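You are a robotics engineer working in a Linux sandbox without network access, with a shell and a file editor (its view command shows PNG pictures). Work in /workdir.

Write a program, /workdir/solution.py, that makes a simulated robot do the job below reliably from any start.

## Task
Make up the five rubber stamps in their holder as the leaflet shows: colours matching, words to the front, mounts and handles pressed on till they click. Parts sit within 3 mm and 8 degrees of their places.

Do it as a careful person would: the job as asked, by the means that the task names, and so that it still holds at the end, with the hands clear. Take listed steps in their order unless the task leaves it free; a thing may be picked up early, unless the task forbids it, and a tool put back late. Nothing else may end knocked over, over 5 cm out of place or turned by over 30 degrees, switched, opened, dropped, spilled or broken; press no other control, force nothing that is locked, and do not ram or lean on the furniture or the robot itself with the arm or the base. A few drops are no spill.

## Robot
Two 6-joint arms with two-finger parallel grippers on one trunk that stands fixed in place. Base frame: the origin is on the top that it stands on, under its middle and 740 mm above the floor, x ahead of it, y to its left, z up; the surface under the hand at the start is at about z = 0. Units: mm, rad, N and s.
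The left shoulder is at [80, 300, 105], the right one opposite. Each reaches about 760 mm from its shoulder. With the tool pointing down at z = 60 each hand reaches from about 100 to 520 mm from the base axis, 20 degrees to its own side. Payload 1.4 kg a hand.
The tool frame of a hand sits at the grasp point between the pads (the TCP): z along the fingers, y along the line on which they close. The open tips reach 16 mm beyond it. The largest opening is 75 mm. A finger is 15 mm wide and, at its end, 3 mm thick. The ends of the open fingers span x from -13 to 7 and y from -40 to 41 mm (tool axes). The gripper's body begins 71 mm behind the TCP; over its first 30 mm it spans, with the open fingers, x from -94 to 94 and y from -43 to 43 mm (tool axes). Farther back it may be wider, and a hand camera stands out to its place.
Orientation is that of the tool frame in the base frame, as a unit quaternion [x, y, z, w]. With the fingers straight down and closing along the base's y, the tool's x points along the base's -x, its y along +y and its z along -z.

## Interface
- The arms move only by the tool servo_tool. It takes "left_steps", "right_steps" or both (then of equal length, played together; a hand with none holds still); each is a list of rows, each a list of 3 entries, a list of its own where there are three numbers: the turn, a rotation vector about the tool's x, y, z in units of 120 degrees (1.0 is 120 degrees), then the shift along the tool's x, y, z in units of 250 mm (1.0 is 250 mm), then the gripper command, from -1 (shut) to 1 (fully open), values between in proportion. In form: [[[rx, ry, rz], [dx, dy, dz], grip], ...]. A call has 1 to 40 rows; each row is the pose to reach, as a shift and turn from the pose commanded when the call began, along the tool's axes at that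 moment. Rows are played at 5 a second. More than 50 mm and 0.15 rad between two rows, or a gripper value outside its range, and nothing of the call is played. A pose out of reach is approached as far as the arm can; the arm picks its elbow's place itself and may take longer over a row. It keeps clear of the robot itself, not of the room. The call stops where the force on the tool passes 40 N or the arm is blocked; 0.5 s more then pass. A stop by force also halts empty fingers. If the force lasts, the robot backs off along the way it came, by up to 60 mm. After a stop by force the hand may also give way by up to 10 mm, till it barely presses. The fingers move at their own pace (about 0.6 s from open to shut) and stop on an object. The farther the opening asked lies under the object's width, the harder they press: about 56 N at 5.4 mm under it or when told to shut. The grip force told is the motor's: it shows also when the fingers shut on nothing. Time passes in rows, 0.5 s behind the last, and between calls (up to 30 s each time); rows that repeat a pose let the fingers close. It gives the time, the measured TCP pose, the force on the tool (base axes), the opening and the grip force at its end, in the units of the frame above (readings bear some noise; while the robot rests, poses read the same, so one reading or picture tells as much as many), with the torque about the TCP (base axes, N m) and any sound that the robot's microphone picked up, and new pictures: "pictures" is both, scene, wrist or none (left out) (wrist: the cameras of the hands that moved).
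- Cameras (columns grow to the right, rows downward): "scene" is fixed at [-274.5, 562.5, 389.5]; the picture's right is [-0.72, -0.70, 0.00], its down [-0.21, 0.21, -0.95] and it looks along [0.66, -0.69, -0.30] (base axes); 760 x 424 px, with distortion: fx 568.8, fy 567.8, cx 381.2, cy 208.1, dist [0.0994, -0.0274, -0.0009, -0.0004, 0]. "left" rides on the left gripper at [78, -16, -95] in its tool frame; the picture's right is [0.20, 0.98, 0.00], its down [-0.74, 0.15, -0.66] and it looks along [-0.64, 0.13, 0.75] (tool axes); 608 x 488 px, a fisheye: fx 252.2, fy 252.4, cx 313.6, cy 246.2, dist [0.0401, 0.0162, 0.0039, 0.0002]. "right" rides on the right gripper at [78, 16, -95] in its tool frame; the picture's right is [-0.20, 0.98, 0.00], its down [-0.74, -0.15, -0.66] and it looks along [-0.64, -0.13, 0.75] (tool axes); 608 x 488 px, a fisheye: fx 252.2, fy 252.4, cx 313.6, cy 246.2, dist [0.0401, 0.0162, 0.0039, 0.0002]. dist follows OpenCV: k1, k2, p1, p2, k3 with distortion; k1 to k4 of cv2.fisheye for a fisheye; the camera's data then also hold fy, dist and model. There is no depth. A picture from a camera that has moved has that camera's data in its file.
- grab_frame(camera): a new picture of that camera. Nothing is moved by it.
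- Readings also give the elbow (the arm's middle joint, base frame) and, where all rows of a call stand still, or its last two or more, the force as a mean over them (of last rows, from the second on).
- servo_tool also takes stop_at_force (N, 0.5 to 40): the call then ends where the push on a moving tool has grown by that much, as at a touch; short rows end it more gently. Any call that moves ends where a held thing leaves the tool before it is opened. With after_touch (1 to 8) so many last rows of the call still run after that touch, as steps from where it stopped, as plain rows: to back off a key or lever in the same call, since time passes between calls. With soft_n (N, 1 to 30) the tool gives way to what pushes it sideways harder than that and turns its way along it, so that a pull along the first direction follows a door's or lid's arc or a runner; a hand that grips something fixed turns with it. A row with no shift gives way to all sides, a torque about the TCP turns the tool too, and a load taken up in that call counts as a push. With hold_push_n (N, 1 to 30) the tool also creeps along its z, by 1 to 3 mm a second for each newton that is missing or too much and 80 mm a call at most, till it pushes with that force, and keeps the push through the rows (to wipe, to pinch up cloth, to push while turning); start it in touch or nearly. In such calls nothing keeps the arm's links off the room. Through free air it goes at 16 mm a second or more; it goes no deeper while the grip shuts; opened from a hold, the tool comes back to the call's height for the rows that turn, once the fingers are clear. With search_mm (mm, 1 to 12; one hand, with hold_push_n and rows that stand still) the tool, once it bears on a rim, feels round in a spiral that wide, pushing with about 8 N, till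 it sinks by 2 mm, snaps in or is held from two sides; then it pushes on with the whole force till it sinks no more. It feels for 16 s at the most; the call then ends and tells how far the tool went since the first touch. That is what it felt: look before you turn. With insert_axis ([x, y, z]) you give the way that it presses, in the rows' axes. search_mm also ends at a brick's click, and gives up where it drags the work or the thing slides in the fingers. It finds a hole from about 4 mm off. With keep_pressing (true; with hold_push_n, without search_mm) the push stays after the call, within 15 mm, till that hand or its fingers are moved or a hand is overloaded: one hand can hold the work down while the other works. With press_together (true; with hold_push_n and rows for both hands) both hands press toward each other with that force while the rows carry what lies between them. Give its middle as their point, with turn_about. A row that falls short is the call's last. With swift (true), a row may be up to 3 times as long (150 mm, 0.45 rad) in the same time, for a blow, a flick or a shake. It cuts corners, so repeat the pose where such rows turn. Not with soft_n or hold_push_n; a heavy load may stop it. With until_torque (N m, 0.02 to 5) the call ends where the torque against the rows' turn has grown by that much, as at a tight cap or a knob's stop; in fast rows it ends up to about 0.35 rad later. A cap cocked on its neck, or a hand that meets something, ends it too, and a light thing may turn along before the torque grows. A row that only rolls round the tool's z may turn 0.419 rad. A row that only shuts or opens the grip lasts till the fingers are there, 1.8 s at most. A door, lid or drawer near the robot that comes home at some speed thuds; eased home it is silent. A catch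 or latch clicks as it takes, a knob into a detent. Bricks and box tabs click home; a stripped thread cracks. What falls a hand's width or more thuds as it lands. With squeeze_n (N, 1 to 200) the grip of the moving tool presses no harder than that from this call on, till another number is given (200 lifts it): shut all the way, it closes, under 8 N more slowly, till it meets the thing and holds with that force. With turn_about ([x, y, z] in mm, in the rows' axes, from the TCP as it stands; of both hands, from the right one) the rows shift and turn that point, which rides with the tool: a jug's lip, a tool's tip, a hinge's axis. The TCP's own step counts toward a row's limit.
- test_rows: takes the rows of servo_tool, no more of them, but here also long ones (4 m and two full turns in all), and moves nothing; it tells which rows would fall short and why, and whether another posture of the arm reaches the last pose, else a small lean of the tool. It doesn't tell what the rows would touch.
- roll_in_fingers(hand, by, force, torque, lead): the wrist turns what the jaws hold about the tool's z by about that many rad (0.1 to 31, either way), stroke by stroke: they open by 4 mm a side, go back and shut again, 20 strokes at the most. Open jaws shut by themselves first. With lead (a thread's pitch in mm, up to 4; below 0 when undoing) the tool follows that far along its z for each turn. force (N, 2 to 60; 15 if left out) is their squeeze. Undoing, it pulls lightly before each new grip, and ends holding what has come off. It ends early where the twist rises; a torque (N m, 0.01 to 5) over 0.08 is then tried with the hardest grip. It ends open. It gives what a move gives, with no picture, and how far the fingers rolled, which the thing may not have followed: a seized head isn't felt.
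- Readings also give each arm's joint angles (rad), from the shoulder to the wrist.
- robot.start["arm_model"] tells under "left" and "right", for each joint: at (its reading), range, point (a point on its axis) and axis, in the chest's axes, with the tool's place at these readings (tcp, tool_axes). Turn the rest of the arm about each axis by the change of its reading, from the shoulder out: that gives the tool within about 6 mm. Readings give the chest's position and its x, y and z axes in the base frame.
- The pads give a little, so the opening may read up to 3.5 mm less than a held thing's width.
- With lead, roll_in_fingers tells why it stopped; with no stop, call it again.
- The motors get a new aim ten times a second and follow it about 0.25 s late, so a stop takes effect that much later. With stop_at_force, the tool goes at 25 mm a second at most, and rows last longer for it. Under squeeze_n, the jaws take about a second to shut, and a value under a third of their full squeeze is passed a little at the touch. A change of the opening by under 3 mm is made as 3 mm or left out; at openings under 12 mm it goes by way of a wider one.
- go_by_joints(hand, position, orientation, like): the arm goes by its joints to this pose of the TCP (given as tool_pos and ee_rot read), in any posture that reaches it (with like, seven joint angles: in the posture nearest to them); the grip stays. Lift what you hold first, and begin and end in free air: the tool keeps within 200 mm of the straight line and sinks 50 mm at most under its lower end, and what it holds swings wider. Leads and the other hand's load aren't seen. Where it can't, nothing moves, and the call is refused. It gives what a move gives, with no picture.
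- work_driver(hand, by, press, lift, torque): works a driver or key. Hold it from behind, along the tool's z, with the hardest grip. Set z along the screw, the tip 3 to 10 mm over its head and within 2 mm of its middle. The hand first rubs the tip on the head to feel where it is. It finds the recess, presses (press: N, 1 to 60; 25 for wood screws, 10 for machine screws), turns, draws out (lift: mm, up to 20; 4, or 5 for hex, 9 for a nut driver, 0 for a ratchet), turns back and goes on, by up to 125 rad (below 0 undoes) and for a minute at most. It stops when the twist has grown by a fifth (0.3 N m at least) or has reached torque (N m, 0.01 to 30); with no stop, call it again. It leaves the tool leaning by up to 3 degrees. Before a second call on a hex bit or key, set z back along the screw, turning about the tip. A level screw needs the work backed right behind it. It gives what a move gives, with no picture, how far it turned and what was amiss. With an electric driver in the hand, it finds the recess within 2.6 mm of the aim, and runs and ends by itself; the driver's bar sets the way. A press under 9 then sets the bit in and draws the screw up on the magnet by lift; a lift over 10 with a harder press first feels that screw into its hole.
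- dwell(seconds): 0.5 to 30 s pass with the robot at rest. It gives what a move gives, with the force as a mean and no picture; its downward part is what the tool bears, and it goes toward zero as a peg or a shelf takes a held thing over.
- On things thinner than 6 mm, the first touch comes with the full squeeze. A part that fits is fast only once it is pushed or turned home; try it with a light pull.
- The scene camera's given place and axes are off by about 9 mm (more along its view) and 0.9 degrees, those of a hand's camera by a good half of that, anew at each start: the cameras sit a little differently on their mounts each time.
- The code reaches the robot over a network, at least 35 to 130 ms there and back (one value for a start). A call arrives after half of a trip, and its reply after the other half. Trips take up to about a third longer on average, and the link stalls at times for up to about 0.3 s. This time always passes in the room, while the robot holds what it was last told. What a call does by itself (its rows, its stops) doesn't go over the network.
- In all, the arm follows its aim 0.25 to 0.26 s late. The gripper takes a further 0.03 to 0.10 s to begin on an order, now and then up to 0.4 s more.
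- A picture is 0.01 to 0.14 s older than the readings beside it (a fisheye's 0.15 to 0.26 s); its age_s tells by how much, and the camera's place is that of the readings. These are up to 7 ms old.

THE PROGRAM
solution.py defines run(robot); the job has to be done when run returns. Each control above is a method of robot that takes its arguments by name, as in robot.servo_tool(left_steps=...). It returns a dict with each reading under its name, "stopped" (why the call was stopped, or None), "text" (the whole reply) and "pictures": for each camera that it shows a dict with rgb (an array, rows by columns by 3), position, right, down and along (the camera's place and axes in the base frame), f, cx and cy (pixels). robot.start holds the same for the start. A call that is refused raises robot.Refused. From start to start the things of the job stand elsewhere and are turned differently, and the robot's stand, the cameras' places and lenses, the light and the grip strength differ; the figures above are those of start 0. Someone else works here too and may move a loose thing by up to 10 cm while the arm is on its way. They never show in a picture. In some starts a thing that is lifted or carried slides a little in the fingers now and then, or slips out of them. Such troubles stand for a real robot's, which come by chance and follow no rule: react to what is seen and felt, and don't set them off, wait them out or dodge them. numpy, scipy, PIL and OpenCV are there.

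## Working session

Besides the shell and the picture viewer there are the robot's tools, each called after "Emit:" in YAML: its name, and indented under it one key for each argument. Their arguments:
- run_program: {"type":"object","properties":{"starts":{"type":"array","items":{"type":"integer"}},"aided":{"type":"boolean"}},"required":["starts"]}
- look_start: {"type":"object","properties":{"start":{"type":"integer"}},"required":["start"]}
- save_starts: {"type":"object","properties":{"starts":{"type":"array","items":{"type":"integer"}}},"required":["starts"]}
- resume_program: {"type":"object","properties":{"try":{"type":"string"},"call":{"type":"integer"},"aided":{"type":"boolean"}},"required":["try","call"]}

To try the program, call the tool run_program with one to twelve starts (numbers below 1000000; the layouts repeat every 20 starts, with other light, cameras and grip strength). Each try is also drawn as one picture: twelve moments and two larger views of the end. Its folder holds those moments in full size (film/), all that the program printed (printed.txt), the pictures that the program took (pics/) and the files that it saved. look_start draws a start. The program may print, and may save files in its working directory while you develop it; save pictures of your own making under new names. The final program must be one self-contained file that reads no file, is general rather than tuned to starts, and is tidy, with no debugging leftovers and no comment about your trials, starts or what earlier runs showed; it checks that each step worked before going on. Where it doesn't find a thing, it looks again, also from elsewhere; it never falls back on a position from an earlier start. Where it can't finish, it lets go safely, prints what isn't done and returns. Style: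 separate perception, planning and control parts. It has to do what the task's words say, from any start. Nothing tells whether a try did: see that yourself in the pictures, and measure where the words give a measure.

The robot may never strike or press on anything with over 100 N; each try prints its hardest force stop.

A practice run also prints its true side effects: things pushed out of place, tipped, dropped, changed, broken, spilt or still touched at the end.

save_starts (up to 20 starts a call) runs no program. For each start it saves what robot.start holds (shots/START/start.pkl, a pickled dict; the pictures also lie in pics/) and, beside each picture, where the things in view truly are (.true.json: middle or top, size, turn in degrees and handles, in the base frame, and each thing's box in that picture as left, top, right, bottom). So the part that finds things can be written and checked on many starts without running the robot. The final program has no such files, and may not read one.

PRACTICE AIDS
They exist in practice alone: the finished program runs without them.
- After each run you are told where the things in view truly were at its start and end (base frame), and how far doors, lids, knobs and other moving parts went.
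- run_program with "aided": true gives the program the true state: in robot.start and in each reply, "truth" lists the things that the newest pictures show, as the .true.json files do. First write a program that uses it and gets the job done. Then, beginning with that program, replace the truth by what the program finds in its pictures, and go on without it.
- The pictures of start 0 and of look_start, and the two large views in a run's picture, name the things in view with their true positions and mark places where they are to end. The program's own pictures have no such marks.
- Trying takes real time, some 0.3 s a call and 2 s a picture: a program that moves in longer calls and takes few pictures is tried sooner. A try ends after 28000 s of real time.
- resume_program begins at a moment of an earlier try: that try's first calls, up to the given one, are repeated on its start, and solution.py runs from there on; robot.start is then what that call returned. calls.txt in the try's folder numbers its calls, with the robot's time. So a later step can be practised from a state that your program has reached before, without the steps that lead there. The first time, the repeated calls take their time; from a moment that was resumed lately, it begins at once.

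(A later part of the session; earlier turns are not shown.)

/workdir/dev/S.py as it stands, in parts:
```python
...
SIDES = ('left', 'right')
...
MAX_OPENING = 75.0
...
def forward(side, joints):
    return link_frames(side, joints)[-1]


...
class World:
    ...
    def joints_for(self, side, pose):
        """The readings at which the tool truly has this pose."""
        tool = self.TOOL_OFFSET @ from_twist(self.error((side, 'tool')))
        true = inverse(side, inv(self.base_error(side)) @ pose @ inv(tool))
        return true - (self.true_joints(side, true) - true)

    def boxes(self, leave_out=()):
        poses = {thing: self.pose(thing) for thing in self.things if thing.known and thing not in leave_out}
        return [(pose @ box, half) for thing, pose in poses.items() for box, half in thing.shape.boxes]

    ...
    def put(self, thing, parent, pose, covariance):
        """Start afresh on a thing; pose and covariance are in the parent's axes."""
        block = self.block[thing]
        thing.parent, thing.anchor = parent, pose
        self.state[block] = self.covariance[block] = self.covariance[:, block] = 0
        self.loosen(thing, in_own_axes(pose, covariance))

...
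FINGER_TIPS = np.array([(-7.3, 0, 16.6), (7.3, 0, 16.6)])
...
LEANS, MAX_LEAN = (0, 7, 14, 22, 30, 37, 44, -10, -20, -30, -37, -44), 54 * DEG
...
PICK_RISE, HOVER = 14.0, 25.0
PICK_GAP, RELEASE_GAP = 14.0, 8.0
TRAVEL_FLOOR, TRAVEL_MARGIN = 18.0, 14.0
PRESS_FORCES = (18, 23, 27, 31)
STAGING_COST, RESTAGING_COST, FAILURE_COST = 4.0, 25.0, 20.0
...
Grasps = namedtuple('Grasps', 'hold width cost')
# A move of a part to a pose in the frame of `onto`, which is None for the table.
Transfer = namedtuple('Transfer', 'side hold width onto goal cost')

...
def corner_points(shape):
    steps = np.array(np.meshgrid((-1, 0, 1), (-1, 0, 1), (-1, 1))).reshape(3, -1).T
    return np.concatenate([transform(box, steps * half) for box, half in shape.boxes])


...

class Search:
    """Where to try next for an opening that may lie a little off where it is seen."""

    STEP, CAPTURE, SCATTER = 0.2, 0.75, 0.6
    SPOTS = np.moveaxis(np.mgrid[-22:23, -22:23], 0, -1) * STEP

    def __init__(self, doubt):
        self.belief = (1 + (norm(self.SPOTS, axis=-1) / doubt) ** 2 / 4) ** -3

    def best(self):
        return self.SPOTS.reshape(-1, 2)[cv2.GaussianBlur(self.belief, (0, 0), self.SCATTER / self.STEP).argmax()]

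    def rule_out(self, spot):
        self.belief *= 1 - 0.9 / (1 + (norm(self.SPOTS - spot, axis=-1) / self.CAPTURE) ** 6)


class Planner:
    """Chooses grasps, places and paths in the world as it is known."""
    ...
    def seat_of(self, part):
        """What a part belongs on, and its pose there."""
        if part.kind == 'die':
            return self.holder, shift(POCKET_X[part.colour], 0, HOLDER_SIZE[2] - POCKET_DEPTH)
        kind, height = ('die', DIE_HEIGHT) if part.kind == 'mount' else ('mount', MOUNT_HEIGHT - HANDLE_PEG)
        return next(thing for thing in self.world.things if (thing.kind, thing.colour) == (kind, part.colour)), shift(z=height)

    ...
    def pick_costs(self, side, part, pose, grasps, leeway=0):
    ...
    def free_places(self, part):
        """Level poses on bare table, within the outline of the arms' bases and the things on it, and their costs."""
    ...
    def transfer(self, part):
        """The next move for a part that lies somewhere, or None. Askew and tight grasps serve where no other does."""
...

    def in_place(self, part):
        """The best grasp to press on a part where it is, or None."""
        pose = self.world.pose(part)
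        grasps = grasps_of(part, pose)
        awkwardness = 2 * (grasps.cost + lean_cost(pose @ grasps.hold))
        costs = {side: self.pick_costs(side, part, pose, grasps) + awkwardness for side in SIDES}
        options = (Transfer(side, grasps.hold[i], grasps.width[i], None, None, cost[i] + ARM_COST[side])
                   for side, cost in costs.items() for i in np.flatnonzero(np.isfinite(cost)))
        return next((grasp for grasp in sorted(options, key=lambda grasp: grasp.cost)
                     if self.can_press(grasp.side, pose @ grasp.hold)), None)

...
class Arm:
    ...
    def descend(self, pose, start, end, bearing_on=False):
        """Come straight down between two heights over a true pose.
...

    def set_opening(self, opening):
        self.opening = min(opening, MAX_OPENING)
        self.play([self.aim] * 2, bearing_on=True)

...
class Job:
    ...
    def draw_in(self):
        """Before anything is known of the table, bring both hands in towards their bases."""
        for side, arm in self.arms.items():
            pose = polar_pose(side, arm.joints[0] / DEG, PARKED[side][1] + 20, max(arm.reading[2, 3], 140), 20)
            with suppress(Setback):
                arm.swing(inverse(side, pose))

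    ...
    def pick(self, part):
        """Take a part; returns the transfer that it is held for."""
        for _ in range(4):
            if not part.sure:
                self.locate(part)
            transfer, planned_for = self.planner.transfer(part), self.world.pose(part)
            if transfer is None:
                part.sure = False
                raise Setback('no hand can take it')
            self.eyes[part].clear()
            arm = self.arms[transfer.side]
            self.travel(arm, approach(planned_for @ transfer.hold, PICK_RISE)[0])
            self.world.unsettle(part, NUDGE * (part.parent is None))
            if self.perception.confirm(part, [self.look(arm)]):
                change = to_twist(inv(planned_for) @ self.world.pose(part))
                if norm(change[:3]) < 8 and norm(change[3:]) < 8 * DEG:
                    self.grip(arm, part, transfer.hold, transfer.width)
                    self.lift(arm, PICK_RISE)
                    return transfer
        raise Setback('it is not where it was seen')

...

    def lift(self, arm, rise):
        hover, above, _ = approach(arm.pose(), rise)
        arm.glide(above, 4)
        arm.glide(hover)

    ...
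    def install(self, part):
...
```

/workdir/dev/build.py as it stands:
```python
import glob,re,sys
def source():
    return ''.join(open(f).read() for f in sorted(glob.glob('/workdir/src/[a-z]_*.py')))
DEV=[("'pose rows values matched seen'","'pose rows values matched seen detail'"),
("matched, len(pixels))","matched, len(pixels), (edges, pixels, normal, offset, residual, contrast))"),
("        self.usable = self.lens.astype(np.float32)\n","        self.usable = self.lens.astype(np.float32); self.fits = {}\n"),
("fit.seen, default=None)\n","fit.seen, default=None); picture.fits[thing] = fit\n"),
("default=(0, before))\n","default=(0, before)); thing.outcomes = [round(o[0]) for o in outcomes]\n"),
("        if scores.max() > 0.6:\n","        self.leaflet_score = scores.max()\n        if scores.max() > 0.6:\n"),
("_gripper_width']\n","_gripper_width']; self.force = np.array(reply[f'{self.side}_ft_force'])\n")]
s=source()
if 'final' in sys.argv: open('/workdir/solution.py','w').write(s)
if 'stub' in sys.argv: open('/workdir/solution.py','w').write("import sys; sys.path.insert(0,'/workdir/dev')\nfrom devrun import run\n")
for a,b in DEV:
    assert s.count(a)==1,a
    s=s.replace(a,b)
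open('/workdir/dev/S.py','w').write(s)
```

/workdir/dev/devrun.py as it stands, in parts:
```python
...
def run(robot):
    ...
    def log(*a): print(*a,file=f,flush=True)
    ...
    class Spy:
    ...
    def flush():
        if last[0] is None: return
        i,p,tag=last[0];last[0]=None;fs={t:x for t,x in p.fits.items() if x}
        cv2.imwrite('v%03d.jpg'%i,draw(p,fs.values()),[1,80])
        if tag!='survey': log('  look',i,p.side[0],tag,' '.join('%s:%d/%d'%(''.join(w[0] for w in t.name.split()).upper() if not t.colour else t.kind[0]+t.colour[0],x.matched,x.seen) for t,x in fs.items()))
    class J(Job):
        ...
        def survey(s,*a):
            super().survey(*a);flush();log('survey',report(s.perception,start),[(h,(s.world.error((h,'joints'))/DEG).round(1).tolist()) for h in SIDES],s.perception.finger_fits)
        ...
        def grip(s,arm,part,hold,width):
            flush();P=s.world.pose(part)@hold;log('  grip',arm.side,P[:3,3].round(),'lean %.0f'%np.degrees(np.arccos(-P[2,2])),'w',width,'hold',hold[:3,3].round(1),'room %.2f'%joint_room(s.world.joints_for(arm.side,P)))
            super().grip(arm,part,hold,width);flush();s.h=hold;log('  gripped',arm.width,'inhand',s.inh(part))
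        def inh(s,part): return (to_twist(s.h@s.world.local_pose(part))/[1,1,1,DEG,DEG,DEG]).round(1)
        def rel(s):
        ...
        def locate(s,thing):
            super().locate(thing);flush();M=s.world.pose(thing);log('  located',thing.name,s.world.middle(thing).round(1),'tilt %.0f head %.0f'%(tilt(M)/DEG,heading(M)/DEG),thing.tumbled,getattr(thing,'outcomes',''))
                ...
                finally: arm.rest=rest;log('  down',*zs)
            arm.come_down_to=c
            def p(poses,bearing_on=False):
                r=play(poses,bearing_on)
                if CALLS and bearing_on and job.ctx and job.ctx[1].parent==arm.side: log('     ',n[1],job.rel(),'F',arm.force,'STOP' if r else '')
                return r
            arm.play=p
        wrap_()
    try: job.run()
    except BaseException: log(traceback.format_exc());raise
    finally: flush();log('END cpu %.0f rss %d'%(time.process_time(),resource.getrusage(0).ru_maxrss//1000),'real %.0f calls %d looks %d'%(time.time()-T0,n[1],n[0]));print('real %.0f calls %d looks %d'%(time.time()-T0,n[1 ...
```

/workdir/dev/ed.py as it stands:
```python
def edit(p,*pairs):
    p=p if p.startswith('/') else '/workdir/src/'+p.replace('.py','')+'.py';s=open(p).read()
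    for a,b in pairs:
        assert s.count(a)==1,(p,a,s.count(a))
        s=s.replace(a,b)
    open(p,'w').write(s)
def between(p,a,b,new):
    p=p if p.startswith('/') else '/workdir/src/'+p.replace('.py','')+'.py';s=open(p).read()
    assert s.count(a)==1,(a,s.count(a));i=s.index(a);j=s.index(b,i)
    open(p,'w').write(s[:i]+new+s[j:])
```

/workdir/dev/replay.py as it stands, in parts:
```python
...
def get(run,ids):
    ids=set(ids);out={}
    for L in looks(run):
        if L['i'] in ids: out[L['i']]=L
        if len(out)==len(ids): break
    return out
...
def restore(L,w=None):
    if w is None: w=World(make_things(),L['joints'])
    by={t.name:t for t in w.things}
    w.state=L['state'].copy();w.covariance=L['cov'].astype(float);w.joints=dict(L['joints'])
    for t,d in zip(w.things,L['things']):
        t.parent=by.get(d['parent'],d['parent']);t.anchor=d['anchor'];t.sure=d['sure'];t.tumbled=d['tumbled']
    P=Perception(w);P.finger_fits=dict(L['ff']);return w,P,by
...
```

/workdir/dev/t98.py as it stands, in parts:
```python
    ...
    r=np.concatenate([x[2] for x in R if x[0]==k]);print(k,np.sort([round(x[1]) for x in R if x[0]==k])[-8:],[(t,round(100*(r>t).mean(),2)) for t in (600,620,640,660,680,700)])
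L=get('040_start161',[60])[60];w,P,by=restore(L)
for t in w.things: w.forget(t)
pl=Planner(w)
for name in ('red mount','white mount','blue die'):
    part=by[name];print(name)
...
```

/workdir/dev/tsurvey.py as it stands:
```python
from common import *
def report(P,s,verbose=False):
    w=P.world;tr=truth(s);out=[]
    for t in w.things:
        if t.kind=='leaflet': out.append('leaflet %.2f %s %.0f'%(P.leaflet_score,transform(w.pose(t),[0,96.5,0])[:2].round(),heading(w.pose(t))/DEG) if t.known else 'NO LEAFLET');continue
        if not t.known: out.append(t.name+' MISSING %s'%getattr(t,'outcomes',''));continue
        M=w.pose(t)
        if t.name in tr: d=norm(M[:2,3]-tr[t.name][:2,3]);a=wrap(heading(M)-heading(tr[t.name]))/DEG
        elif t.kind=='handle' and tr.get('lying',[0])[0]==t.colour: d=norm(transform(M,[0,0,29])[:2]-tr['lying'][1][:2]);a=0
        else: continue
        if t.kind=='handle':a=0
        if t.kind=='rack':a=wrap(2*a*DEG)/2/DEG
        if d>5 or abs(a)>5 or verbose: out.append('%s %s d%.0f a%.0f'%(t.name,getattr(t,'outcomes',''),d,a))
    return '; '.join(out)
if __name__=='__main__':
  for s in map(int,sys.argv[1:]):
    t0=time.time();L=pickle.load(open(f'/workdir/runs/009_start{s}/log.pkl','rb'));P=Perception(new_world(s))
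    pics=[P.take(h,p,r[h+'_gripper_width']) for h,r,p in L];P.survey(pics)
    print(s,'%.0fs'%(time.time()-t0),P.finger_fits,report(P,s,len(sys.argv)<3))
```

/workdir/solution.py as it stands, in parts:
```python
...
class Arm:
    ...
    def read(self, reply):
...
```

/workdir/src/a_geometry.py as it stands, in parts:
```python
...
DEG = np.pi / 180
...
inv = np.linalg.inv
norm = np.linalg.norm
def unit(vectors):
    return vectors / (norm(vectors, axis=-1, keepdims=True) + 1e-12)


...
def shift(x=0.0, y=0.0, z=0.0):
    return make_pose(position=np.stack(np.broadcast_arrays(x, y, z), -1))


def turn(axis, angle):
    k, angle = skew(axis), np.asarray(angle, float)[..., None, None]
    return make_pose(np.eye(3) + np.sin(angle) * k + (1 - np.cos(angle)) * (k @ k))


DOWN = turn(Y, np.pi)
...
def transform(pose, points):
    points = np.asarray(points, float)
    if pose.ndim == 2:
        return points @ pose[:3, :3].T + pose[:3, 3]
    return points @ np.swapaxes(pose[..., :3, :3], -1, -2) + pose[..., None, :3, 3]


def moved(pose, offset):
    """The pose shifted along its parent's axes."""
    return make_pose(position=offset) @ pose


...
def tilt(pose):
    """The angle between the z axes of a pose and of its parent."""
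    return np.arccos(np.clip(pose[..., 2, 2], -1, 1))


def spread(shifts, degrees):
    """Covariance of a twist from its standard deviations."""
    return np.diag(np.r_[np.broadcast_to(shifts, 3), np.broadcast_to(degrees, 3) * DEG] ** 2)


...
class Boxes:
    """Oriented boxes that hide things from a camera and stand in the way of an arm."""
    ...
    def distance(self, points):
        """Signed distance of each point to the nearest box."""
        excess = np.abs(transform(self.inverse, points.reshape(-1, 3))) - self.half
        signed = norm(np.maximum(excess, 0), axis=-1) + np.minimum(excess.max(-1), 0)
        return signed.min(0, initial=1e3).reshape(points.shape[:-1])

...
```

```bash
cd /workdir/dev; export OMP_NUM_THREADS=1; cp -r ../src src_043; python - <<'E'
from ed import *
edit('g_planning',
("TRAVEL_FLOOR, TRAVEL_MARGIN = 18.0, 14.0\n","DRAG_LENGTH, DRAG_DEPTH = 60.0, 9.0\nTRAVEL_FLOOR, TRAVEL_MARGIN = 18.0, 14.0\n"),
("# A move of a part to a pose in the frame of `onto`, which is None for the table.\n",
 "# A move of a part to a pose in the frame of `onto`, which is None for the table. With no width, the part is dragged.\n"),
('''class Search:
''','''def touches_of(part, pose):
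    """The ways to set shut fingertips on top of a part, in the form of grasps."""
    yaw, lean, short = map(np.ravel, np.meshgrid(np.arange(0, 360, 15) * DEG, np.array((*LEANS, 50)) * DEG, (0, 5, 10)))
    tools = turn(Z, yaw) @ turn(Y, -lean) @ DOWN
    tips, corners = transform(tools, FINGER_TIPS), transform(pose, corner_points(part.shape))
    spots = np.r_[corners[:, :2].mean(0), corners[:, 2].max()] - short[:, None] * turn(Z, yaw)[:, :3, 0]
    return Grasps(inv(pose) @ moved(tools, spots - tips[np.arange(len(tips)), tips[..., 2].argmin(1)]), 0 * short, short)


class Search:
'''),
('''    def in_place(self, part):
''','''    def drag(self, part):
        """A way to drag a part over bare table towards a free place, or None."""
        pose, middle = self.world.pose(part), self.world.middle(part)
        ways = DRAG_LENGTH * unit((self.free_places(part)[0][::12, :3, 3] - middle) * (1, 1, 0))
        room = Boxes(self.world.boxes([part])).distance(middle + np.linspace(0, 1, 7)[:, None, None] * ways)
        touches = touches_of(part, pose)
        for way in ways[(room >= np.minimum(room[0], 40)).all(0)][:4]:
            for side in SIDES:
                cost = sum(self.pick_costs(side, part, place, touches) for place in (pose, moved(pose, way)))
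                if np.isfinite(cost.min()):
                    return Transfer(side, touches.hold[cost.argmin()], 0, None, moved(pose, way), cost.min())
        return None

    def in_place(self, part):
'''))
edit('h_control',
('''    def set_opening(self, opening):
''','''    def drag(self, pose, way):
        """Bear lightly on something at a true pose, and draw it along a level way."""
        self.descend(pose, PICK_RISE, -DRAG_DEPTH, bearing_on=True)
        path = moved(pose, np.linspace(0, 1, 21)[:, None] * way - Z * DRAG_DEPTH)
        self.play(forward(self.side, self.world.joints_for(self.side, path)), bearing_on=True)

    def set_opening(self, opening):
'''))
edit('i_job',
('''            transfer, planned_for = self.planner.transfer(part), self.world.pose(part)
''','''            transfer, planned_for = self.planner.transfer(part) or self.planner.drag(part), self.world.pose(part)
'''),
('''                if norm(change[:3]) < 8 and norm(change[3:]) < 8 * DEG:
                    self.grip(arm, part, transfer.hold, transfer.width)
                    self.lift(arm, PICK_RISE)
                    return transfer
''','''                if norm(change[:3]) > 8 or norm(change[3:]) > 8 * DEG:
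                    continue
                if transfer.width:
                    self.grip(arm, part, transfer.hold, transfer.width)
                    self.lift(arm, PICK_RISE)
                    return transfer
                self.drag(arm, part, transfer.hold, (transfer.goal - planned_for)[:3, 3])
'''),
('''    def lift(self, arm, rise):
''','''    def drag(self, arm, part, hold, way):
        """From hovering over a part, draw it along with the shut fingertips; it has to be found anew afterwards."""
        arm.set_opening(0)
        part.sure = False
        arm.drag(self.world.pose(part) @ hold, way)
        self.lift(arm, PICK_RISE)
        arm.set_opening(MAX_OPENING)

    def lift(self, arm, rise):
'''))
edit('/workdir/dev/devrun.py',
("    try: job.run()\n","""    def only(name):
        part=next(p for p in job.parts if p.name==name);job.survey();job.locate(job.holder)
        for d in job.parts:
            if d.kind=='die' and part.kind!='die':
                job.world.put(d,job.holder,job.planner.seat_of(d)[1],spread(0.7,1.5));d.sure=True;job.done.add(d)
        job.install(part);job.install(part);print(name,part in job.done)
    try: only(INJ['only']) if 'only' in INJ else job.run()
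"""),
("        def inh(s,part):","""        def drag(s,arm,part,hold,way):
            flush();P=s.world.pose(part)@hold;log('  drag',arm.side,P[:3,3].round(),'lean %.0f'%np.degrees(np.arccos(-P[2,2])),'way',way.round(),'hold',hold[:3,3].round(1));s.ctx=(arm,part,None,np.eye(4))
            play=arm.play
            def p(*a,**k): r=play(*a,**k);log('      tool',arm.pose()[:3,3].round(1),'F',arm.force,r);return r
            arm.play=p
            try: super().drag(arm,part,hold,way)
            finally: arm.play=play;s.ctx=None
        def inh(s,part):"""))
E
grep -n "def moved" -A8 ../src/a_geometry.py; grep -n "def unit" -A4 ../src/a_geometry.py; python build.py stub; echo '{"261":{"only":"red mount"}}' > inject.json; cat > t99.py <<'E'
from replay import *
L=get('040_start161',[60])[60];w,P,by=restore(L);pl=Planner(w);part=by['red mount']
for r,y in ((670,-285),(680,-285),(700,-285),(720,-300),(730,-330),(740,-300)):
    w.put(part,None,shift(60+r,y,0)@turn(Z,-48*DEG),spread(1,1));t0=time.time();t=pl.drag(part)
    print(r,t and (t.side,t.hold[:3,3].round(),round(tilt(w.pose(part)@t.hold@DOWN)/DEG),t.goal[:3,3].round(),round(t.cost)),'%.1f'%(time.time()-t0))
E
python t99.py
```

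```text
86:def moved(pose, offset):
87-    """The pose shifted along its parent's axes."""
88-    return make_pose(position=offset) @ pose
89-
90-
91-def heading(pose):
92-    return np.arctan2(pose[..., 1, 0], pose[..., 0, 0])
93-
94-
35:def unit(vectors):
36-    return vectors / (norm(vectors, axis=-1, keepdims=True) + 1e-12)
37-
38-
39-def skew(v):
670 ('right', array([-5., -6., 34.]), 50, array([ 671., -293.,    0.]), 13) 0.1
680 ('right', array([-5., -6., 34.]), 50, array([ 681., -293.,    0.]), 13) 0.1
700 ('right', array([ -9., -10.,  34.]), 50, array([ 700., -293.,    0.]), 26) 0.1
720 None 0.3
730 None 0.3
740 None 0.3
```

Emit:
resume_program:
  try: "043_start261"
  call: 403

```text
start 261: the program crashed; ended at 662 s after 0 calls; force stops 0; side effects: none; picture: runs/044_start261/film.png
truly, at the start (base frame, mm): stamp holder middle [278.0, -125.0, 10.0], turned -44.0 degrees; blue stamp die middle [71.0, 161.0, 8.0], turned 164.0 degrees; red stamp die middle [153.0, -158.0, 8.0], turned 45.0 degrees; green stamp die middle [360.0, 64.0, 8.0], turned 122.0 degrees; yellow stamp die middle [185.0, 75.0, 8.0], turned 139.0 degrees; white stamp die middle [291.0, 213.0, 8.0], turned 5.0 degrees; received stamp mount middle [587.0, -197.0, 9.0], turned -53.0 degrees; blue stamp handle middle [406.0, -77.0, 35.0], turned -46.0 degrees; urgent stamp mount middle [657.0, -321.0, 9.0], turned -63.0 degrees; red stamp handle middle [277.0, 57.0, 35.0], turned -46.0 degrees; copy stamp mount middle [479.0, -391.0, 9.0], turned -16.0 degrees; green stamp handle middle [449.0, -121.0, 35.0], turned -46.0 degrees; paid stamp mount middle [475.0, -253.0, 9.0], turned -111.0 degrees; yellow stamp handle middle [320.0, 12.0, 35.0], turned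 -46.0 degrees; void stamp mount middle [532.0, -500.0, 9.0], turned -29.0 degrees; white stamp handle middle [363.0, -32.0, 35.0], turned -46.0 degrees
truly, at the end (base frame, mm): stamp holder middle [278.0, -125.0, 10.0], turned -44.0 degrees; red stamp die middle [240.0, -88.0, 24.0], turned -44.0 degrees; green stamp die middle [289.0, -136.0, 24.0], turned -44.0 degrees; yellow stamp die middle [335.0, -179.0, 24.0], turned -44.0 degrees; white stamp die middle [377.0, -220.0, 24.0], turned -44.0 degrees; received stamp mount middle [186.0, -37.0, 35.0], turned -44.0 degrees; blue stamp handle middle [406.0, -77.0, 35.0], turned -46.0 degrees; urgent stamp mount middle [740.0, -285.0, 9.0], turned -48.0 degrees; red stamp handle middle [277.0, 57.0, 35.0], turned -46.0 degrees; copy stamp mount middle [479.0, -391.0, 9.0], turned -16.0 degrees; green stamp handle middle [449.0, -121.0, 35.0], turned -46.0 degrees; paid stamp mount middle [475.0, -253.0, 9.0], turned -111.0 degrees; yellow stamp handle middle [320.0, 12.0, 35.0], turned -46.0 degrees; void stamp mount middle [532.0, -500.0, 9.0], turned -29.0 degrees; white stamp handle middle [363.0, -32.0, 35.0], turned -46.0 degrees; leaflet middle [538.0, 71.0, 133.0], turned -45.0 degrees
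Traceback (most recent call last):
  File "/workdir/dev/devrun.py", line 80, in run
    job=J(Spy());job.ctx=None
  File "/workdir/dev/S.py", line 2306, in __init__
    self.perception.take(side, robot.start['pictures'][side], arm.width)
                               ~~~~~~~~~~~~~~~~~~~~~~~^^^^^^
KeyError: 'left'
```

```bash
cd /workdir/dev; python - <<'E'
from ed import *
edit('/workdir/dev/devrun.py',
("    job=J(Spy());job.ctx=None\n","""    if not all(s in (robot.start.get('pictures') or {}) for s in SIDES) or 'left_ee_rot' not in robot.start:
        Spy.start=dict(robot.dwell(seconds=0.5));Spy.start['pictures']={s:robot.grab_frame(camera=s)['pictures'][s] for s in SIDES}
    job=J(Spy());job.ctx=None
"""),
("job.survey();job.locate(job.holder)","job.draw_in();job.survey();job.locate(job.holder)"))
E
```

```text
(no output)
```

Emit:
resume_program:
  try: "043_start261"
  call: 403

```text
start 261: the program ran to its end; ended at 905 s after 153 calls; force stops 0; side effects: none; picture: runs/045_start261/film.png
truly, at the start (base frame, mm): stamp holder middle [278.0, -125.0, 10.0], turned -44.0 degrees; blue stamp die middle [71.0, 161.0, 8.0], turned 164.0 degrees; red stamp die middle [153.0, -158.0, 8.0], turned 45.0 degrees; green stamp die middle [360.0, 64.0, 8.0], turned 122.0 degrees; yellow stamp die middle [185.0, 75.0, 8.0], turned 139.0 degrees; white stamp die middle [291.0, 213.0, 8.0], turned 5.0 degrees; received stamp mount middle [587.0, -197.0, 9.0], turned -53.0 degrees; blue stamp handle middle [406.0, -77.0, 35.0], turned -46.0 degrees; urgent stamp mount middle [657.0, -321.0, 9.0], turned -63.0 degrees; red stamp handle middle [277.0, 57.0, 35.0], turned -46.0 degrees; copy stamp mount middle [479.0, -391.0, 9.0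], turned -16.0 degrees; green stamp handle middle [449.0, -121.0, 35.0], turned -46.0 degrees; paid stamp mount middle [475.0, -253.0, 9.0], turned -111.0 degrees; yellow stamp handle middle [320.0, 12.0, 35.0], turned -46.0 degrees; void stamp mount middle [532.0, -500.0, 9.0], turned -29.0 degrees; white stamp handle middle [363.0, -32.0, 35.0], turned -46.0 degrees
truly, at the end (base frame, mm): stamp holder middle [278.0, -125.0, 10.0], turned -44.0 degrees; blue stamp die middle [186.0, -37.0, 24.0], turned -44.0 degrees; red stamp die middle [239.0, -89.0, 24.0], turned -44.0 degrees; green stamp die middle [289.0, -136.0, 24.0], turned -44.0 degrees; yellow stamp die middle [335.0, -179.0, 24.0], turned -44.0 degrees; white stamp die middle [377.0, -220.0, 24.0], turned -44.0 degrees; received stamp mount middle [186.0, -37.0, 35.0], turned -44.0 degrees; blue stamp handle middle [406.0, -77.0, 35.0], turned -46.0 degrees; urgent stamp mount middle [239.0, -89.0, 35.0], turned -44.0 degrees; red stamp handle middle [277.0, 57.0, 35.0], turned -46.0 degrees; copy stamp mount middle [479.0, -391.0, 9.0], turned -16.0 degrees; green stamp handle middle [449.0, -121.0, 35.0], turned -46.0 degrees; paid stamp mount middle [475.0, -253.0, 9.0], turned -111.0 degrees; yellow stamp handle middle [320.0, 12.0, 35.0], turned -46.0 degrees; void stamp mount middle [532.0, -500.0, 9.0], turned -29.0 degrees; white stamp handle middle [363.0, -32.0, 35.0], turned -46.0 degrees
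red mount True
real 222 calls 150 looks 30
```

```bash
cd /workdir/runs; awk '/^==/{p=1} p' 045_start261/log.txt | cut -c1-170 | head -50
```

```text
== red mount call 66 t 0 real 171
  look 18 r view<look_closely mr:82/90
  located red mount [ 739.5 -279.7    9. ] tilt 0 head -49 False [196, 198, 193, 196]
  look 19 r pick mr:81/90
  drag right [ 731. -279.   34.] lean 50 way [-59.  -9.   0.] hold [-5.3 -6.  34.3]
      tool [ 712.6 -282.7   64.6] F [ 0.6 -0.5  0.7] False
      tool [ 733.8 -278.5   30.6] F [ 2.7 -0.4  1.6] False
      tool [ 678.5 -286.    31.2] F [ 4.  -0.4  1.5] False
      tool [ 677.6 -284.8   38.7] F [ 0.9  0.1 -0.1] False
      tool [ 660.8 -285.3   63.2] F [ 2.  -0.9 -0.2] False
      tool [ 659.5 -285.5   62.3] F [ 0.5 -0.4  0.3] False
  look 20 r view<look_closely mr:95/102
  located red mount [ 687.8 -283.6    9. ] tilt 0 head -48 False [196, 198, 193, 196]
  look 21 r pick mr:53/66 L:19/23
  grip right [ 682. -291.   22.] lean 44 w 50.0 hold [ 0.  -7.6 21.8] room 0.23
  down 2.4>2.4 0.5>0.5
  look 22 r grip mr:42/63 L:8/14
  gripped 48.8 inhand [-0.1 -1.2 -5.8 -0.5  0.2  0.2]
  look 23 r check_hold<check_hold mr:32/47 H:17/17 L:12/12 dw:13/15 my:74/79
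    before  after  inhand [ 0.1 -1.5 -5.6 -0.2 -0.2  0.2] w 48.8
  let_go None [ 382.3 -335.7   -0.7] clicks 0
== red mount call 112 t 848 real 198
  look 24 r pick H:31/35 mr:66/66 dw:27/27 mg:81/94 my:76/91 mw:63/70
  grip right [ 386. -338.   21.] lean 0 w 50.0 hold [ 0.   0.  21.4] room 0.63
  down 3.5>3.4 0.9>0.6
  look 25 r grip mr:77/78 H:27/30 dw:16/16 mg:78/98 my:80/91 mw:22/26
  gripped 48.8 inhand [ 0.1 -0.  -0.1  0.1  0.1  0. ]
  look 26 r check_hold<check_hold mr:57/59 H:134/166 R:49/57 db:21/43 dr:25/26 dg:28/38 dy:40/50 dw:30/33 hg:31/33 hy:45/52 hw:22/38
    before [-1.3  1.  39.7  0.3 -0.6 -0.3] after [-1.5  1.6 39.8  0.  -0.7 -0.1] inhand [-0.2 -0.   0.4  0.3  0.2  0.3] w 48.8
  look 27 r check_hold<check_hold mr:54/59 H:111/170 R:48/48 db:20/49 dg:33/33 dy:50/50 dw:38/38 hg:19/20 hy:45/54 hw:12/23
    before [-0.4 -1.3  9.2 -0.2  0.2  0.3] after [-0.7 -1.3  9.4 -0.2  0.3  0.4] inhand [-0.2  0.   0.4  0.3  0.2  0.3] w 48.8
      139 [-0.4  0.7  1.1  0.2  0.1 -0. ] F [-0.5 -0.2  1.6] 
      140 [-0.2  0.8  1.   0.3  0.1 -0. ] F [1.1 0.6 2.8] 
  look 28 r has_entered H:107/169 R:47/48 db:34/40 dg:32/34 dy:50/50 dw:37/38 hg:21/22 hy:33/41 hw:10/19 mr:58/59
    entered True
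  seated [-0.7  1.5  0.9  0.3  0.2  0. ]
   call 143 servo_tool None ['heard: snap']
      143 [ 0.2  0.8 -2.1  0.2 -0.1 -0.3] F [ 1.1  0.8 18. ] 
      144 [-0.1  0.9  0.3  0.4 -0.1 -0.3] F [0.8 1.5 1.1] 
  let_go red die [238.5 -80.   26.1] clicks 1
  look 29 r finish_part H:123/167 mr:60/66 R:56/58 db:17/43 dg:27/38 dy:41/50 dw:31/32 hy:43/52 hw:40/52
  check True [-0.2  0.2  0.  -0.1 -0.  -0.5]
END cpu 149 rss 438 real 222 calls 150 looks 30
```

```bash
cd /workdir; echo '{}' > dev/inject.json; python dev/build.py final; cp solution.py dev/solution_v046.py; awk 'length>130{print FNR": "length}' solution.py; python -c "import ast;ast.parse(open('solution.py').read())"
```

```text
(no output)
```

Emit:
run_program:
  starts: [268,269,270,271,272,273,274,275]

```text
start 268: the program ran to its end; ended at 1147 s after 702 calls; force stops 0; side effects: none; picture: runs/046_start268/film.png
truly, at the start (base frame, mm): stamp holder middle [313.0, -199.0, 10.0], turned -90.0 degrees; blue stamp die middle [198.0, -47.0, 8.0], turned 48.0 degrees; red stamp die middle [476.0, 103.0, 8.0], turned -69.0 degrees; green stamp die middle [189.0, -210.0, 8.0], turned 125.0 degrees; yellow stamp die middle [273.0, 101.0, 8.0], turned 129.0 degrees; white stamp die middle [426.0, 213.0, 8.0], turned 116.0 degrees; received stamp mount middle [529.0, -459.0, 9.0], turned -125.0 degrees; blue stamp handle middle [409.0, -340.0, 35.0], turned -95.0 degrees; urgent stamp mount middle [401.0, -573.0, 9.0], turned -82.0 degrees; red stamp handle middle [426.0, -155.0, 35.0], turned -95.0 degrees; copy stamp mount middle [244.0, -513.0, 9.0], turned -69.0 degrees; green stamp handle middle [403.0, -402.0, 35.0], turned -95.0 degrees; paid stamp mount middle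 [441.0, -475.0, 9.0], turned -56.0 degrees; yellow stamp handle middle [421.0, -217.0, 35.0], turned -95.0 degrees; void stamp mount middle [307.0, -551.0, 9.0], turned -84.0 degrees; white stamp handle middle [415.0, -278.0, 35.0], turned -95.0 degrees
truly, at the end (base frame, mm): stamp holder middle [313.0, -199.0, 10.0], turned -90.0 degrees; blue stamp die middle [311.0, -71.0, 24.0], turned -90.0 degrees; red stamp die middle [313.0, -147.0, 24.0], turned -90.0 degrees; green stamp die middle [313.0, -215.0, 24.0], turned -90.0 degrees; yellow stamp die middle [314.0, -279.0, 24.0], turned -90.0 degrees; white stamp die middle [314.0, -337.0, 24.0], turned -90.0 degrees; received stamp mount middle [311.0, -71.0, 35.0], turned -90.0 degrees; blue stamp handle middle [311.0, -71.0, 63.0], turned -106.0 degrees; urgent stamp mount middle [313.0, -147.0, 35.0], turned -90.0 degrees; red stamp handle middle [313.0, -147.0, 63.0], turned -90.0 degrees; copy stamp mount middle [313.0, -215.0, 35.0], turned -90.0 degrees; green stamp handle middle [313.0, -215.0, 63.0], turned -60.0 degrees; paid stamp mount middle [314.0, -279.0, 35.0], turned -90.0 degrees; yellow stamp handle middle [314.0, -279.0, 63.0], turned -105.0 degrees; void stamp mount middle [314.0, -337.0, 35.0], turned -89.0 degrees; white stamp handle middle [314.0, -337.0, 63.0], turned -89.0 degrees
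All five stamps are made up.

start 269: the program ran to its end; ended at 1140 s after 719 calls; force stops 0; side effects: none; picture: runs/046_start269/film.png
truly, at the start (base frame, mm): stamp holder middle [298.0, -261.0, 10.0], turned -87.0 degrees; blue stamp die middle [86.0, -102.0, 8.0], turned -18.0 degrees; red stamp die middle [358.0, -30.0, 8.0], turned 66.0 degrees; green stamp die middle [447.0, 75.0, 8.0], turned -31.0 degrees; yellow stamp die middle [434.0, 197.0, 8.0], turned 46.0 degrees; white stamp die middle [246.0, 51.0, 8.0], turned -95.0 degrees; received stamp mount middle [489.0, -530.0, 9.0], turned -92.0 degrees; blue stamp handle middle [400.0, -327.0, 35.0], turned -90.0 degrees; urgent stamp mount middle [439.0, -608.0, 9.0], turned -135.0 degrees; red stamp handle middle [401.0, -141.0, 35.0], turned -90.0 degrees; copy stamp mount middle [281.0, -482.0, 9.0], turned -135.0 degrees; green stamp handle middle [399.0, -389.0, 35.0], turned -90.0 degrees; paid stamp mount middle [423.0, -473.0, 9.0], turned 117.0 degrees; yellow stamp handle middle [400.0, -203.0, 35.0], turned -90.0 degrees; void stamp mount middle [328.0, -608.0, 9.0], turned -76.0 degrees; white stamp handle middle [400.0, -265.0, 35.0], turned -90.0 degrees
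truly, at the end (base frame, mm): stamp holder middle [298.0, -261.0, 10.0], turned -87.0 degrees; blue stamp die middle [291.0, -134.0, 24.0], turned -87.0 degrees; red stamp die middle [296.0, -208.0, 24.0], turned -87.0 degrees; green stamp die middle [299.0, -276.0, 24.0], turned -87.0 degrees; yellow stamp die middle [303.0, -340.0, 24.0], turned -87.0 degrees; white stamp die middle [306.0, -398.0, 24.0], turned -87.0 degrees; received stamp mount middle [291.0, -134.0, 35.0], turned -87.0 degrees; blue stamp handle middle [291.0, -134.0, 63.0], turned 3.0 degrees; urgent stamp mount middle [296.0, -208.0, 35.0], turned -87.0 degrees; red stamp handle middle [296.0, -208.0, 63.0], turned -58.0 degrees; copy stamp mount middle [299.0, -276.0, 35.0], turned -87.0 degrees; green stamp handle middle [299.0, -276.0, 63.0], turned 18.0 degrees; paid stamp mount middle [303.0, -340.0, 35.0], turned -87.0 degrees; yellow stamp handle middle [303.0, -340.0, 63.0], turned -12.0 degrees; void stamp mount middle [306.0, -398.0, 35.0], turned -86.0 degrees; white stamp handle middle [306.0, -398.0, 63.0], turned -176.0 degrees
All five stamps are made up.

start 270: the program ran to its end; ended at 1489 s after 867 calls; force stops 0; side effects: none; picture: runs/046_start270/film.png
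truly, at the start (base frame, mm): stamp holder middle [269.0, -163.0, 10.0], turned -110.0 degrees; blue stamp die middle [498.0, 296.0, 8.0], turned -83.0 degrees; red stamp die middle [405.0, 75.0, 8.0], turned 97.0 degrees; green stamp die middle [454.0, 144.0, 8.0], turned 68.0 degrees; yellow stamp die middle [574.0, 213.0, 8.0], turned 89.0 degrees; white stamp die middle [300.0, 75.0, 8.0], turned 89.0 degrees; received stamp mount middle [456.0, -433.0, 9.0], turned -54.0 degrees; blue stamp handle middle [409.0, -188.0, 35.0], turned -92.0 degrees; urgent stamp mount middle [405.0, -517.0, 9.0], turned 129.0 degrees; red stamp handle middle [415.0, -3.0, 35.0], turned -92.0 degrees; copy stamp mount middle [377.0, -379.0, 9.0], turned -95.0 degrees; green stamp handle middle [406.0, -250.0, 35.0], turned -92.0 degrees; paid stamp mount middle [469.0, -357.0, 9.0], turned -98.0 degrees; yellow stamp handle middle [413.0, -64.0, 35.0], turned -92.0 degrees; void stamp mount middle [268.0, -428.0, 9.0], turned 56.0 degrees; white stamp handle middle [411.0, -126.0, 35.0], turned -92.0 degrees
truly, at the end (base frame, mm): stamp holder middle [269.0, -163.0, 10.0], turned -110.0 degrees; blue stamp die middle [312.0, -43.0, 24.0], turned -110.0 degrees; red stamp die middle [286.0, -113.0, 24.0], turned -110.0 degrees; green stamp die middle [263.0, -177.0, 24.0], turned -110.0 degrees; yellow stamp die middle [241.0, -237.0, 24.0], turned -110.0 degrees; white stamp die middle [221.0, -292.0, 24.0], turned -110.0 degrees; received stamp mount middle [312.0, -43.0, 35.0], turned -110.0 degrees; blue stamp handle middle [312.0, -43.0, 63.0], turned -140.0 degrees; urgent stamp mount middle [286.0, -113.0, 35.0], turned -109.0 degrees; red stamp handle middle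 [286.0, -113.0, 63.0], turned -94.0 degrees; copy stamp mount middle [263.0, -177.0, 35.0], turned -110.0 degrees; green stamp handle middle [263.0, -177.0, 63.0], turned 40.0 degrees; paid stamp mount middle [241.0, -237.0, 35.0], turned -110.0 degrees; yellow stamp handle middle [241.0, -237.0, 63.0], turned -110.0 degrees; void stamp mount middle [221.0, -292.0, 35.0], turned -109.0 degrees; white stamp handle middle [221.0, -292.0, 63.0], turned -79.0 degrees
blue die: it does not go in
All five stamps are made up.

start 271: the program ran to its end; ended at 1198 s after 744 calls; force stops 0; side effects: none; picture: runs/046_start271/film.png
truly, at the start (base frame, mm): stamp holder middle [247.0, -220.0, 10.0], turned -90.0 degrees; blue stamp die middle [325.0, 70.0, 8.0], turned -23.0 degrees; red stamp die middle [435.0, -243.0, 8.0], turned 98.0 degrees; green stamp die middle [352.0, 196.0, 8.0], turned 67.0 degrees; yellow stamp die middle [506.0, 209.0, 8.0], turned -151.0 degrees; received stamp mount middle [408.0, -359.0, 9.0], turned -26.0 degrees; blue stamp handle middle [352.0, -198.0, 35.0], turned -90.0 degrees; urgent stamp mount middle [485.0, -535.0, 9.0], turned 105.0 degrees; red stamp handle middle [352.0, -12.0, 35.0], turned -90.0 degrees; copy stamp mount middle [166.0, -317.0, 9.0], turned -71.0 degrees; green stamp handle middle [352.0, -260.0, 35.0], turned -90.0 degrees; paid stamp mount middle [370.0, -431.0, 9.0], turned -87.0 degrees; yellow stamp handle middle [352.0, -74.0, 35.0], turned -90.0 degrees; void stamp mount middle [155.0, -419.0, 9.0], turned -78.0 degrees; white stamp handle middle [352.0, -136.0, 35.0], turned -90.0 degrees; handle block middle [352.0, -136.0, 8.0], turned -90.0 degrees
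truly, at the end (base frame, mm): stamp holder middle [247.0, -220.0, 10.0], turned -90.0 degrees; blue stamp die middle [248.0, -93.0, 24.0], turned -90.0 degrees; red stamp die middle [248.0, -168.0, 24.0], turned -90.0 degrees; green stamp die middle [247.0, -235.0, 24.0], turned -90.0 degrees; yellow stamp die middle [247.0, -299.0, 24.0], turned -90.0 degrees; white stamp die middle [247.0, -357.0, 24.0], turned -90.0 degrees; received stamp mount middle [248.0, -93.0, 35.0], turned -91.0 degrees; blue stamp handle middle [248.0, -93.0, 63.0], turned -90.0 degrees; urgent stamp mount middle [248.0, -168.0, 35.0], turned -90.0 degrees; red stamp handle middle [248.0, -168.0, 63.0], turned -105.0 degrees; copy stamp mount middle [247.0, -235.0, 35.0], turned -89.0 degrees; green stamp handle middle [247.0, -235.0, 63.0], turned 1.0 degrees; paid stamp mount middle [247.0, -299.0, 35.0], turned -90.0 degrees; yellow stamp handle middle [247.0, -299.0, 63.0], turned -60.0 degrees; void stamp mount middle [247.0, -357.0, 35.0], turned -88.0 degrees; white stamp handle middle [247.0, -357.0, 63.0], turned 1.0 degrees
All five stamps are made up.

start 272: the program ran to its end; ended at 1452 s after 855 calls; force stops 0; side effects: none; picture: runs/046_start272/film.png
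truly, at the start (base frame, mm): stamp holder middle [281.0, -100.0, 10.0], turned -45.0 degrees; blue stamp die middle [-78.0, 144.0, 8.0], turned -12.0 degrees; red stamp die middle [154.0, 111.0, 8.0], turned -117.0 degrees; green stamp die middle [38.0, 94.0, 8.0], turned 41.0 degrees; yellow stamp die middle [87.0, -105.0, 8.0], turned -54.0 degrees; white stamp die middle [100.0, 148.0, 8.0], turned -103.0 degrees; received stamp mount middle [552.0, -301.0, 9.0], turned 50.0 degrees; blue stamp handle middle [412.0, -43.0, 35.0], turned -40.0 degrees; urgent stamp mount middle [652.0, -286.0, 9.0], turned -14.0 degrees; red stamp handle middle [269.0, 75.0, 35.0], turned -40.0 degrees; copy stamp mount middle [325.0, -305.0, 9.0], turned -14.0 degrees; green stamp handle middle [460.0, -83.0, 35.0], turned -40.0 degrees; paid stamp mount middle [480.0, -217.0, 9.0], turned -37.0 degrees; yellow stamp handle middle [317.0, 36.0, 35.0], turned -40.0 degrees; void stamp mount middle [546.0, -387.0, 9.0], turned -22.0 degrees; white stamp handle middle [365.0, -4.0, 35.0], turned -40.0 degrees
truly, at the end (base frame, mm): stamp holder middle [281.0, -100.0, 10.0], turned -45.0 degrees; blue stamp die middle [190.0, -9.0, 24.0], turned -45.0 degrees; red stamp die middle [243.0, -63.0, 24.0], turned -45.0 degrees; green stamp die middle [293.0, -111.0, 24.0], turned -45.0 degrees; yellow stamp die middle [337.0, -156.0, 24.0], turned -45.0 degrees; white stamp die middle [378.0, -197.0, 24.0], turned -45.0 degrees; received stamp mount middle [190.0, -9.0, 35.0], turned -45.0 degrees; blue stamp handle middle [190.0, -9.0, 63.0], turned -60.0 degrees; urgent stamp mount middle [243.0, -63.0, 35.0], turned -46.0 degrees; red stamp handle middle [243.0, -63.0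, 63.0], turned -31.0 degrees; copy stamp mount middle [293.0, -111.0, 35.0], turned -45.0 degrees; green stamp handle middle [293.0, -111.0, 63.0], turned -30.0 degrees; paid stamp mount middle [337.0, -156.0, 35.0], turned -45.0 degrees; yellow stamp handle middle [337.0, -156.0, 63.0], turned 150.0 degrees; void stamp mount middle [378.0, -197.0, 35.0], turned -45.0 degrees; white stamp handle middle [378.0, -197.0, 63.0], turned -15.0 degrees
white die: it does not go in
All five stamps are made up.

start 273: the program ran to its end; ended at 1431 s after 829 calls; force stops 0; side effects: none; picture: runs/046_start273/film.png
truly, at the start (base frame, mm): stamp holder middle [258.0, -131.0, 10.0], turned -44.0 degrees; blue stamp die middle [133.0, 122.0, 8.0], turned -81.0 degrees; red stamp die middle [150.0, 221.0, 8.0], turned 19.0 degrees; green stamp die middle [263.0, 70.0, 8.0], turned -17.0 degrees; yellow stamp die middle [14.0, -161.0, 8.0], turned -60.0 degrees; white stamp die middle [-85.0, 164.0, 8.0], turned -13.0 degrees; received stamp mount middle [487.0, -192.0, 9.0], turned -28.0 degrees; blue stamp handle middle [360.0, -124.0, 35.0], turned -45.0 degrees; urgent stamp mount middle [580.0, -292.0, 9.0], turned -37.0 degrees; red stamp handle middle [228.0, 8.0, 35.0], turned -45.0 degrees; copy stamp mount middle [282.0, -294.0, 9.0], turned -41.0 degrees; green stamp handle middle [404.0, -168.0, 35.0], turned -45.0 degrees; paid stamp mount middle [517.0, -319.0, 9.0], turned 138.0 degrees; yellow stamp handle middle [272.0, -36.0, 35.0], turned -45.0 degrees; void stamp mount middle [450.0, -470.0, 9.0], turned 24.0 degrees; white stamp handle middle [316.0, -80.0, 35.0], turned -45.0 degrees
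truly, at the end (base frame, mm): stamp holder middle [258.0, -131.0, 10.0], turned -44.0 degrees; blue stamp die middle [168.0, -42.0, 24.0], turned -45.0 degrees; red stamp die middle [220.0, -94.0, 24.0], turned -45.0 degrees; green stamp die middle [270.0, -142.0, 24.0], turned -45.0 degrees; yellow stamp die middle [315.0, -186.0, 24.0], turned -44.0 degrees; white stamp die middle [356.0, -227.0, 24.0], turned -44.0 degrees; received stamp mount middle [168.0, -42.0, 35.0], turned -45.0 degrees; blue stamp handle middle [168.0, -42.0, 63.0], turned 60.0 degrees; urgent stamp mount middle [220.0, -94.0, 35.0], turned -44.0 degrees; red stamp handle middle [220.0, -94.0, 63.0], turned -14.0 degrees; copy stamp mount middle [270.0, -142.0, 35.0], turned -45.0 degrees; green stamp handle middle [270.0, -142.0, 63.0], turned 61.0 degrees; paid stamp mount middle [315.0, -186.0, 35.0], turned -44.0 degrees; yellow stamp handle middle [315.0, -186.0, 63.0], turned 31.0 degrees; void stamp mount middle [356.0, -227.0, 35.0], turned -44.0 degrees; white stamp handle middle [356.0, -227.0, 63.0], turned -45.0 degrees
yellow die: it does not go in
All five stamps are made up.

start 274: the program ran to its end; ended at 1279 s after 782 calls; force stops 0; side effects: none; picture: runs/046_start274/film.png
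truly, at the start (base frame, mm): stamp holder middle [324.0, -185.0, 10.0], turned -89.0 degrees; blue stamp die middle [348.0, 87.0, 8.0], turned 28.0 degrees; red stamp die middle [399.0, 166.0, 8.0], turned -102.0 degrees; green stamp die middle [480.0, -308.0, 8.0], turned -65.0 degrees; yellow stamp die middle [254.0, 191.0, 8.0], turned -119.0 degrees; white stamp die middle [241.0, -217.0, 8.0], turned 15.0 degrees; received stamp mount middle [533.0, -472.0, 9.0], turned -114.0 degrees; blue stamp handle middle [407.0, -304.0, 35.0], turned -92.0 degrees; urgent stamp mount middle [422.0, -627.0, 9.0], turned -72.0 degrees; red stamp handle middle [461.0, -10.0, 11.0], turned 101.0 degrees; copy stamp mount middle [225.0, -471.0, 9.0], turned -114.0 degrees; green stamp handle middle [406.0, -366.0, 35.0], turned -92.0 degrees; paid stamp mount middle [369.0, -461.0, 9.0], turned -66.0 degrees; yellow stamp handle middle [411.0, -180.0, 35.0], turned -92.0 degrees; void stamp mount middle [440.0, -468.0, 9.0], turned -89.0 degrees; white stamp handle middle [409.0, -242.0, 35.0], turned -92.0 degrees
truly, at the end (base frame, mm): stamp holder middle [324.0, -185.0, 10.0], turned -89.0 degrees; blue stamp die middle [321.0, -58.0, 24.0], turned -89.0 degrees; red stamp die middle [323.0, -133.0, 24.0], turned -89.0 degrees; green stamp die middle [323.0, -201.0, 24.0], turned -89.0 degrees; yellow stamp die middle [325.0, -265.0, 24.0], turned -89.0 degrees; white stamp die middle [325.0, -322.0, 24.0], turned -89.0 degrees; received stamp mount middle [321.0, -58.0, 35.0], turned -89.0 degrees; blue stamp handle middle [321.0, -58.0, 63.0], turned 166.0 degrees; urgent stamp mount middle [323.0, -133.0, 35.0], turned -89.0 degrees; red stamp handle middle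 [323.0, -133.0, 63.0], turned -170.0 degrees; copy stamp mount middle [323.0, -201.0, 35.0], turned -89.0 degrees; green stamp handle middle [323.0, -201.0, 63.0], turned -89.0 degrees; paid stamp mount middle [325.0, -265.0, 35.0], turned -89.0 degrees; yellow stamp handle middle [325.0, -265.0, 63.0], turned 121.0 degrees; void stamp mount middle [325.0, -322.0, 35.0], turned -89.0 degrees; white stamp handle middle [325.0, -322.0, 63.0], turned -163.0 degrees
All five stamps are made up.

start 275: the program ran to its end; ended at 1386 s after 853 calls; force stops 0; side effects: none; picture: runs/046_start275/film.png
truly, at the start (base frame, mm): stamp holder middle [330.0, -201.0, 10.0], turned -41.0 degrees; blue stamp die middle [192.0, 194.0, 8.0], turned 19.0 degrees; red stamp die middle [479.0, -92.0, 8.0], turned -41.0 degrees; green stamp die middle [101.0, 19.0, 8.0], turned 28.0 degrees; yellow stamp die middle [205.0, -240.0, 8.0], turned 148.0 degrees; white stamp die middle [129.0, 241.0, 8.0], turned -115.0 degrees; received stamp mount middle [621.0, -168.0, 9.0], turned -19.0 degrees; blue stamp handle middle [418.0, -123.0, 35.0], turned -41.0 degrees; urgent stamp mount middle [690.0, -279.0, 9.0], turned -60.0 degrees; red stamp handle middle [279.0, 0.0, 35.0], turned -41.0 degrees; copy stamp mount middle [473.0, -380.0, 9.0], turned 180.0 degrees; green stamp handle middle [465.0, -164.0, 35.0], turned -41.0 degrees; paid stamp mount middle [590.0, -299.0, 9.0], turned 86.0 degrees; yellow stamp handle middle [325.0, -41.0, 35.0], turned -41.0 degrees; white stamp handle middle [372.0, -82.0, 35.0], turned -41.0 degrees; handle block middle [372.0, -82.0, 8.0], turned -41.0 degrees
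truly, at the end (base frame, mm): stamp holder middle [330.0, -201.0, 10.0], turned -41.0 degrees; blue stamp die middle [235.0, -117.0, 24.0], turned -41.0 degrees; red stamp die middle [290.0, -166.0, 24.0], turned -41.0 degrees; green stamp die middle [342.0, -210.0, 24.0], turned -41.0 degrees; yellow stamp die middle [390.0, -253.0, 24.0], turned -41.0 degrees; white stamp die middle [434.0, -292.0, 24.0], turned -42.0 degrees; received stamp mount middle [235.0, -117.0, 35.0], turned -41.0 degrees; blue stamp handle middle [235.0, -117.0, 63.0], turned 3.0 degrees; urgent stamp mount middle [290.0, -166.0, 35.0], turned -41.0 degrees; red stamp handle middle [290.0, -166.0, 63.0], turned -26.0 degrees; copy stamp mount middle [342.0, -210.0, 35.0], turned -42.0 degrees; green stamp handle middle [342.0, -210.0, 63.0], turned -56.0 degrees; paid stamp mount middle [390.0, -253.0, 35.0], turned -42.0 degrees; yellow stamp handle middle [390.0, -253.0, 63.0], turned -132.0 degrees; void stamp mount middle [434.0, -292.0, 35.0], turned -41.0 degrees; white stamp handle middle [434.0, -292.0, 63.0], turned -86.0 degrees
green die: it has moved
All five stamps are made up.
```

```bash
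cd /workdir; python dev/build.py stub
```

```text
(no output)
```

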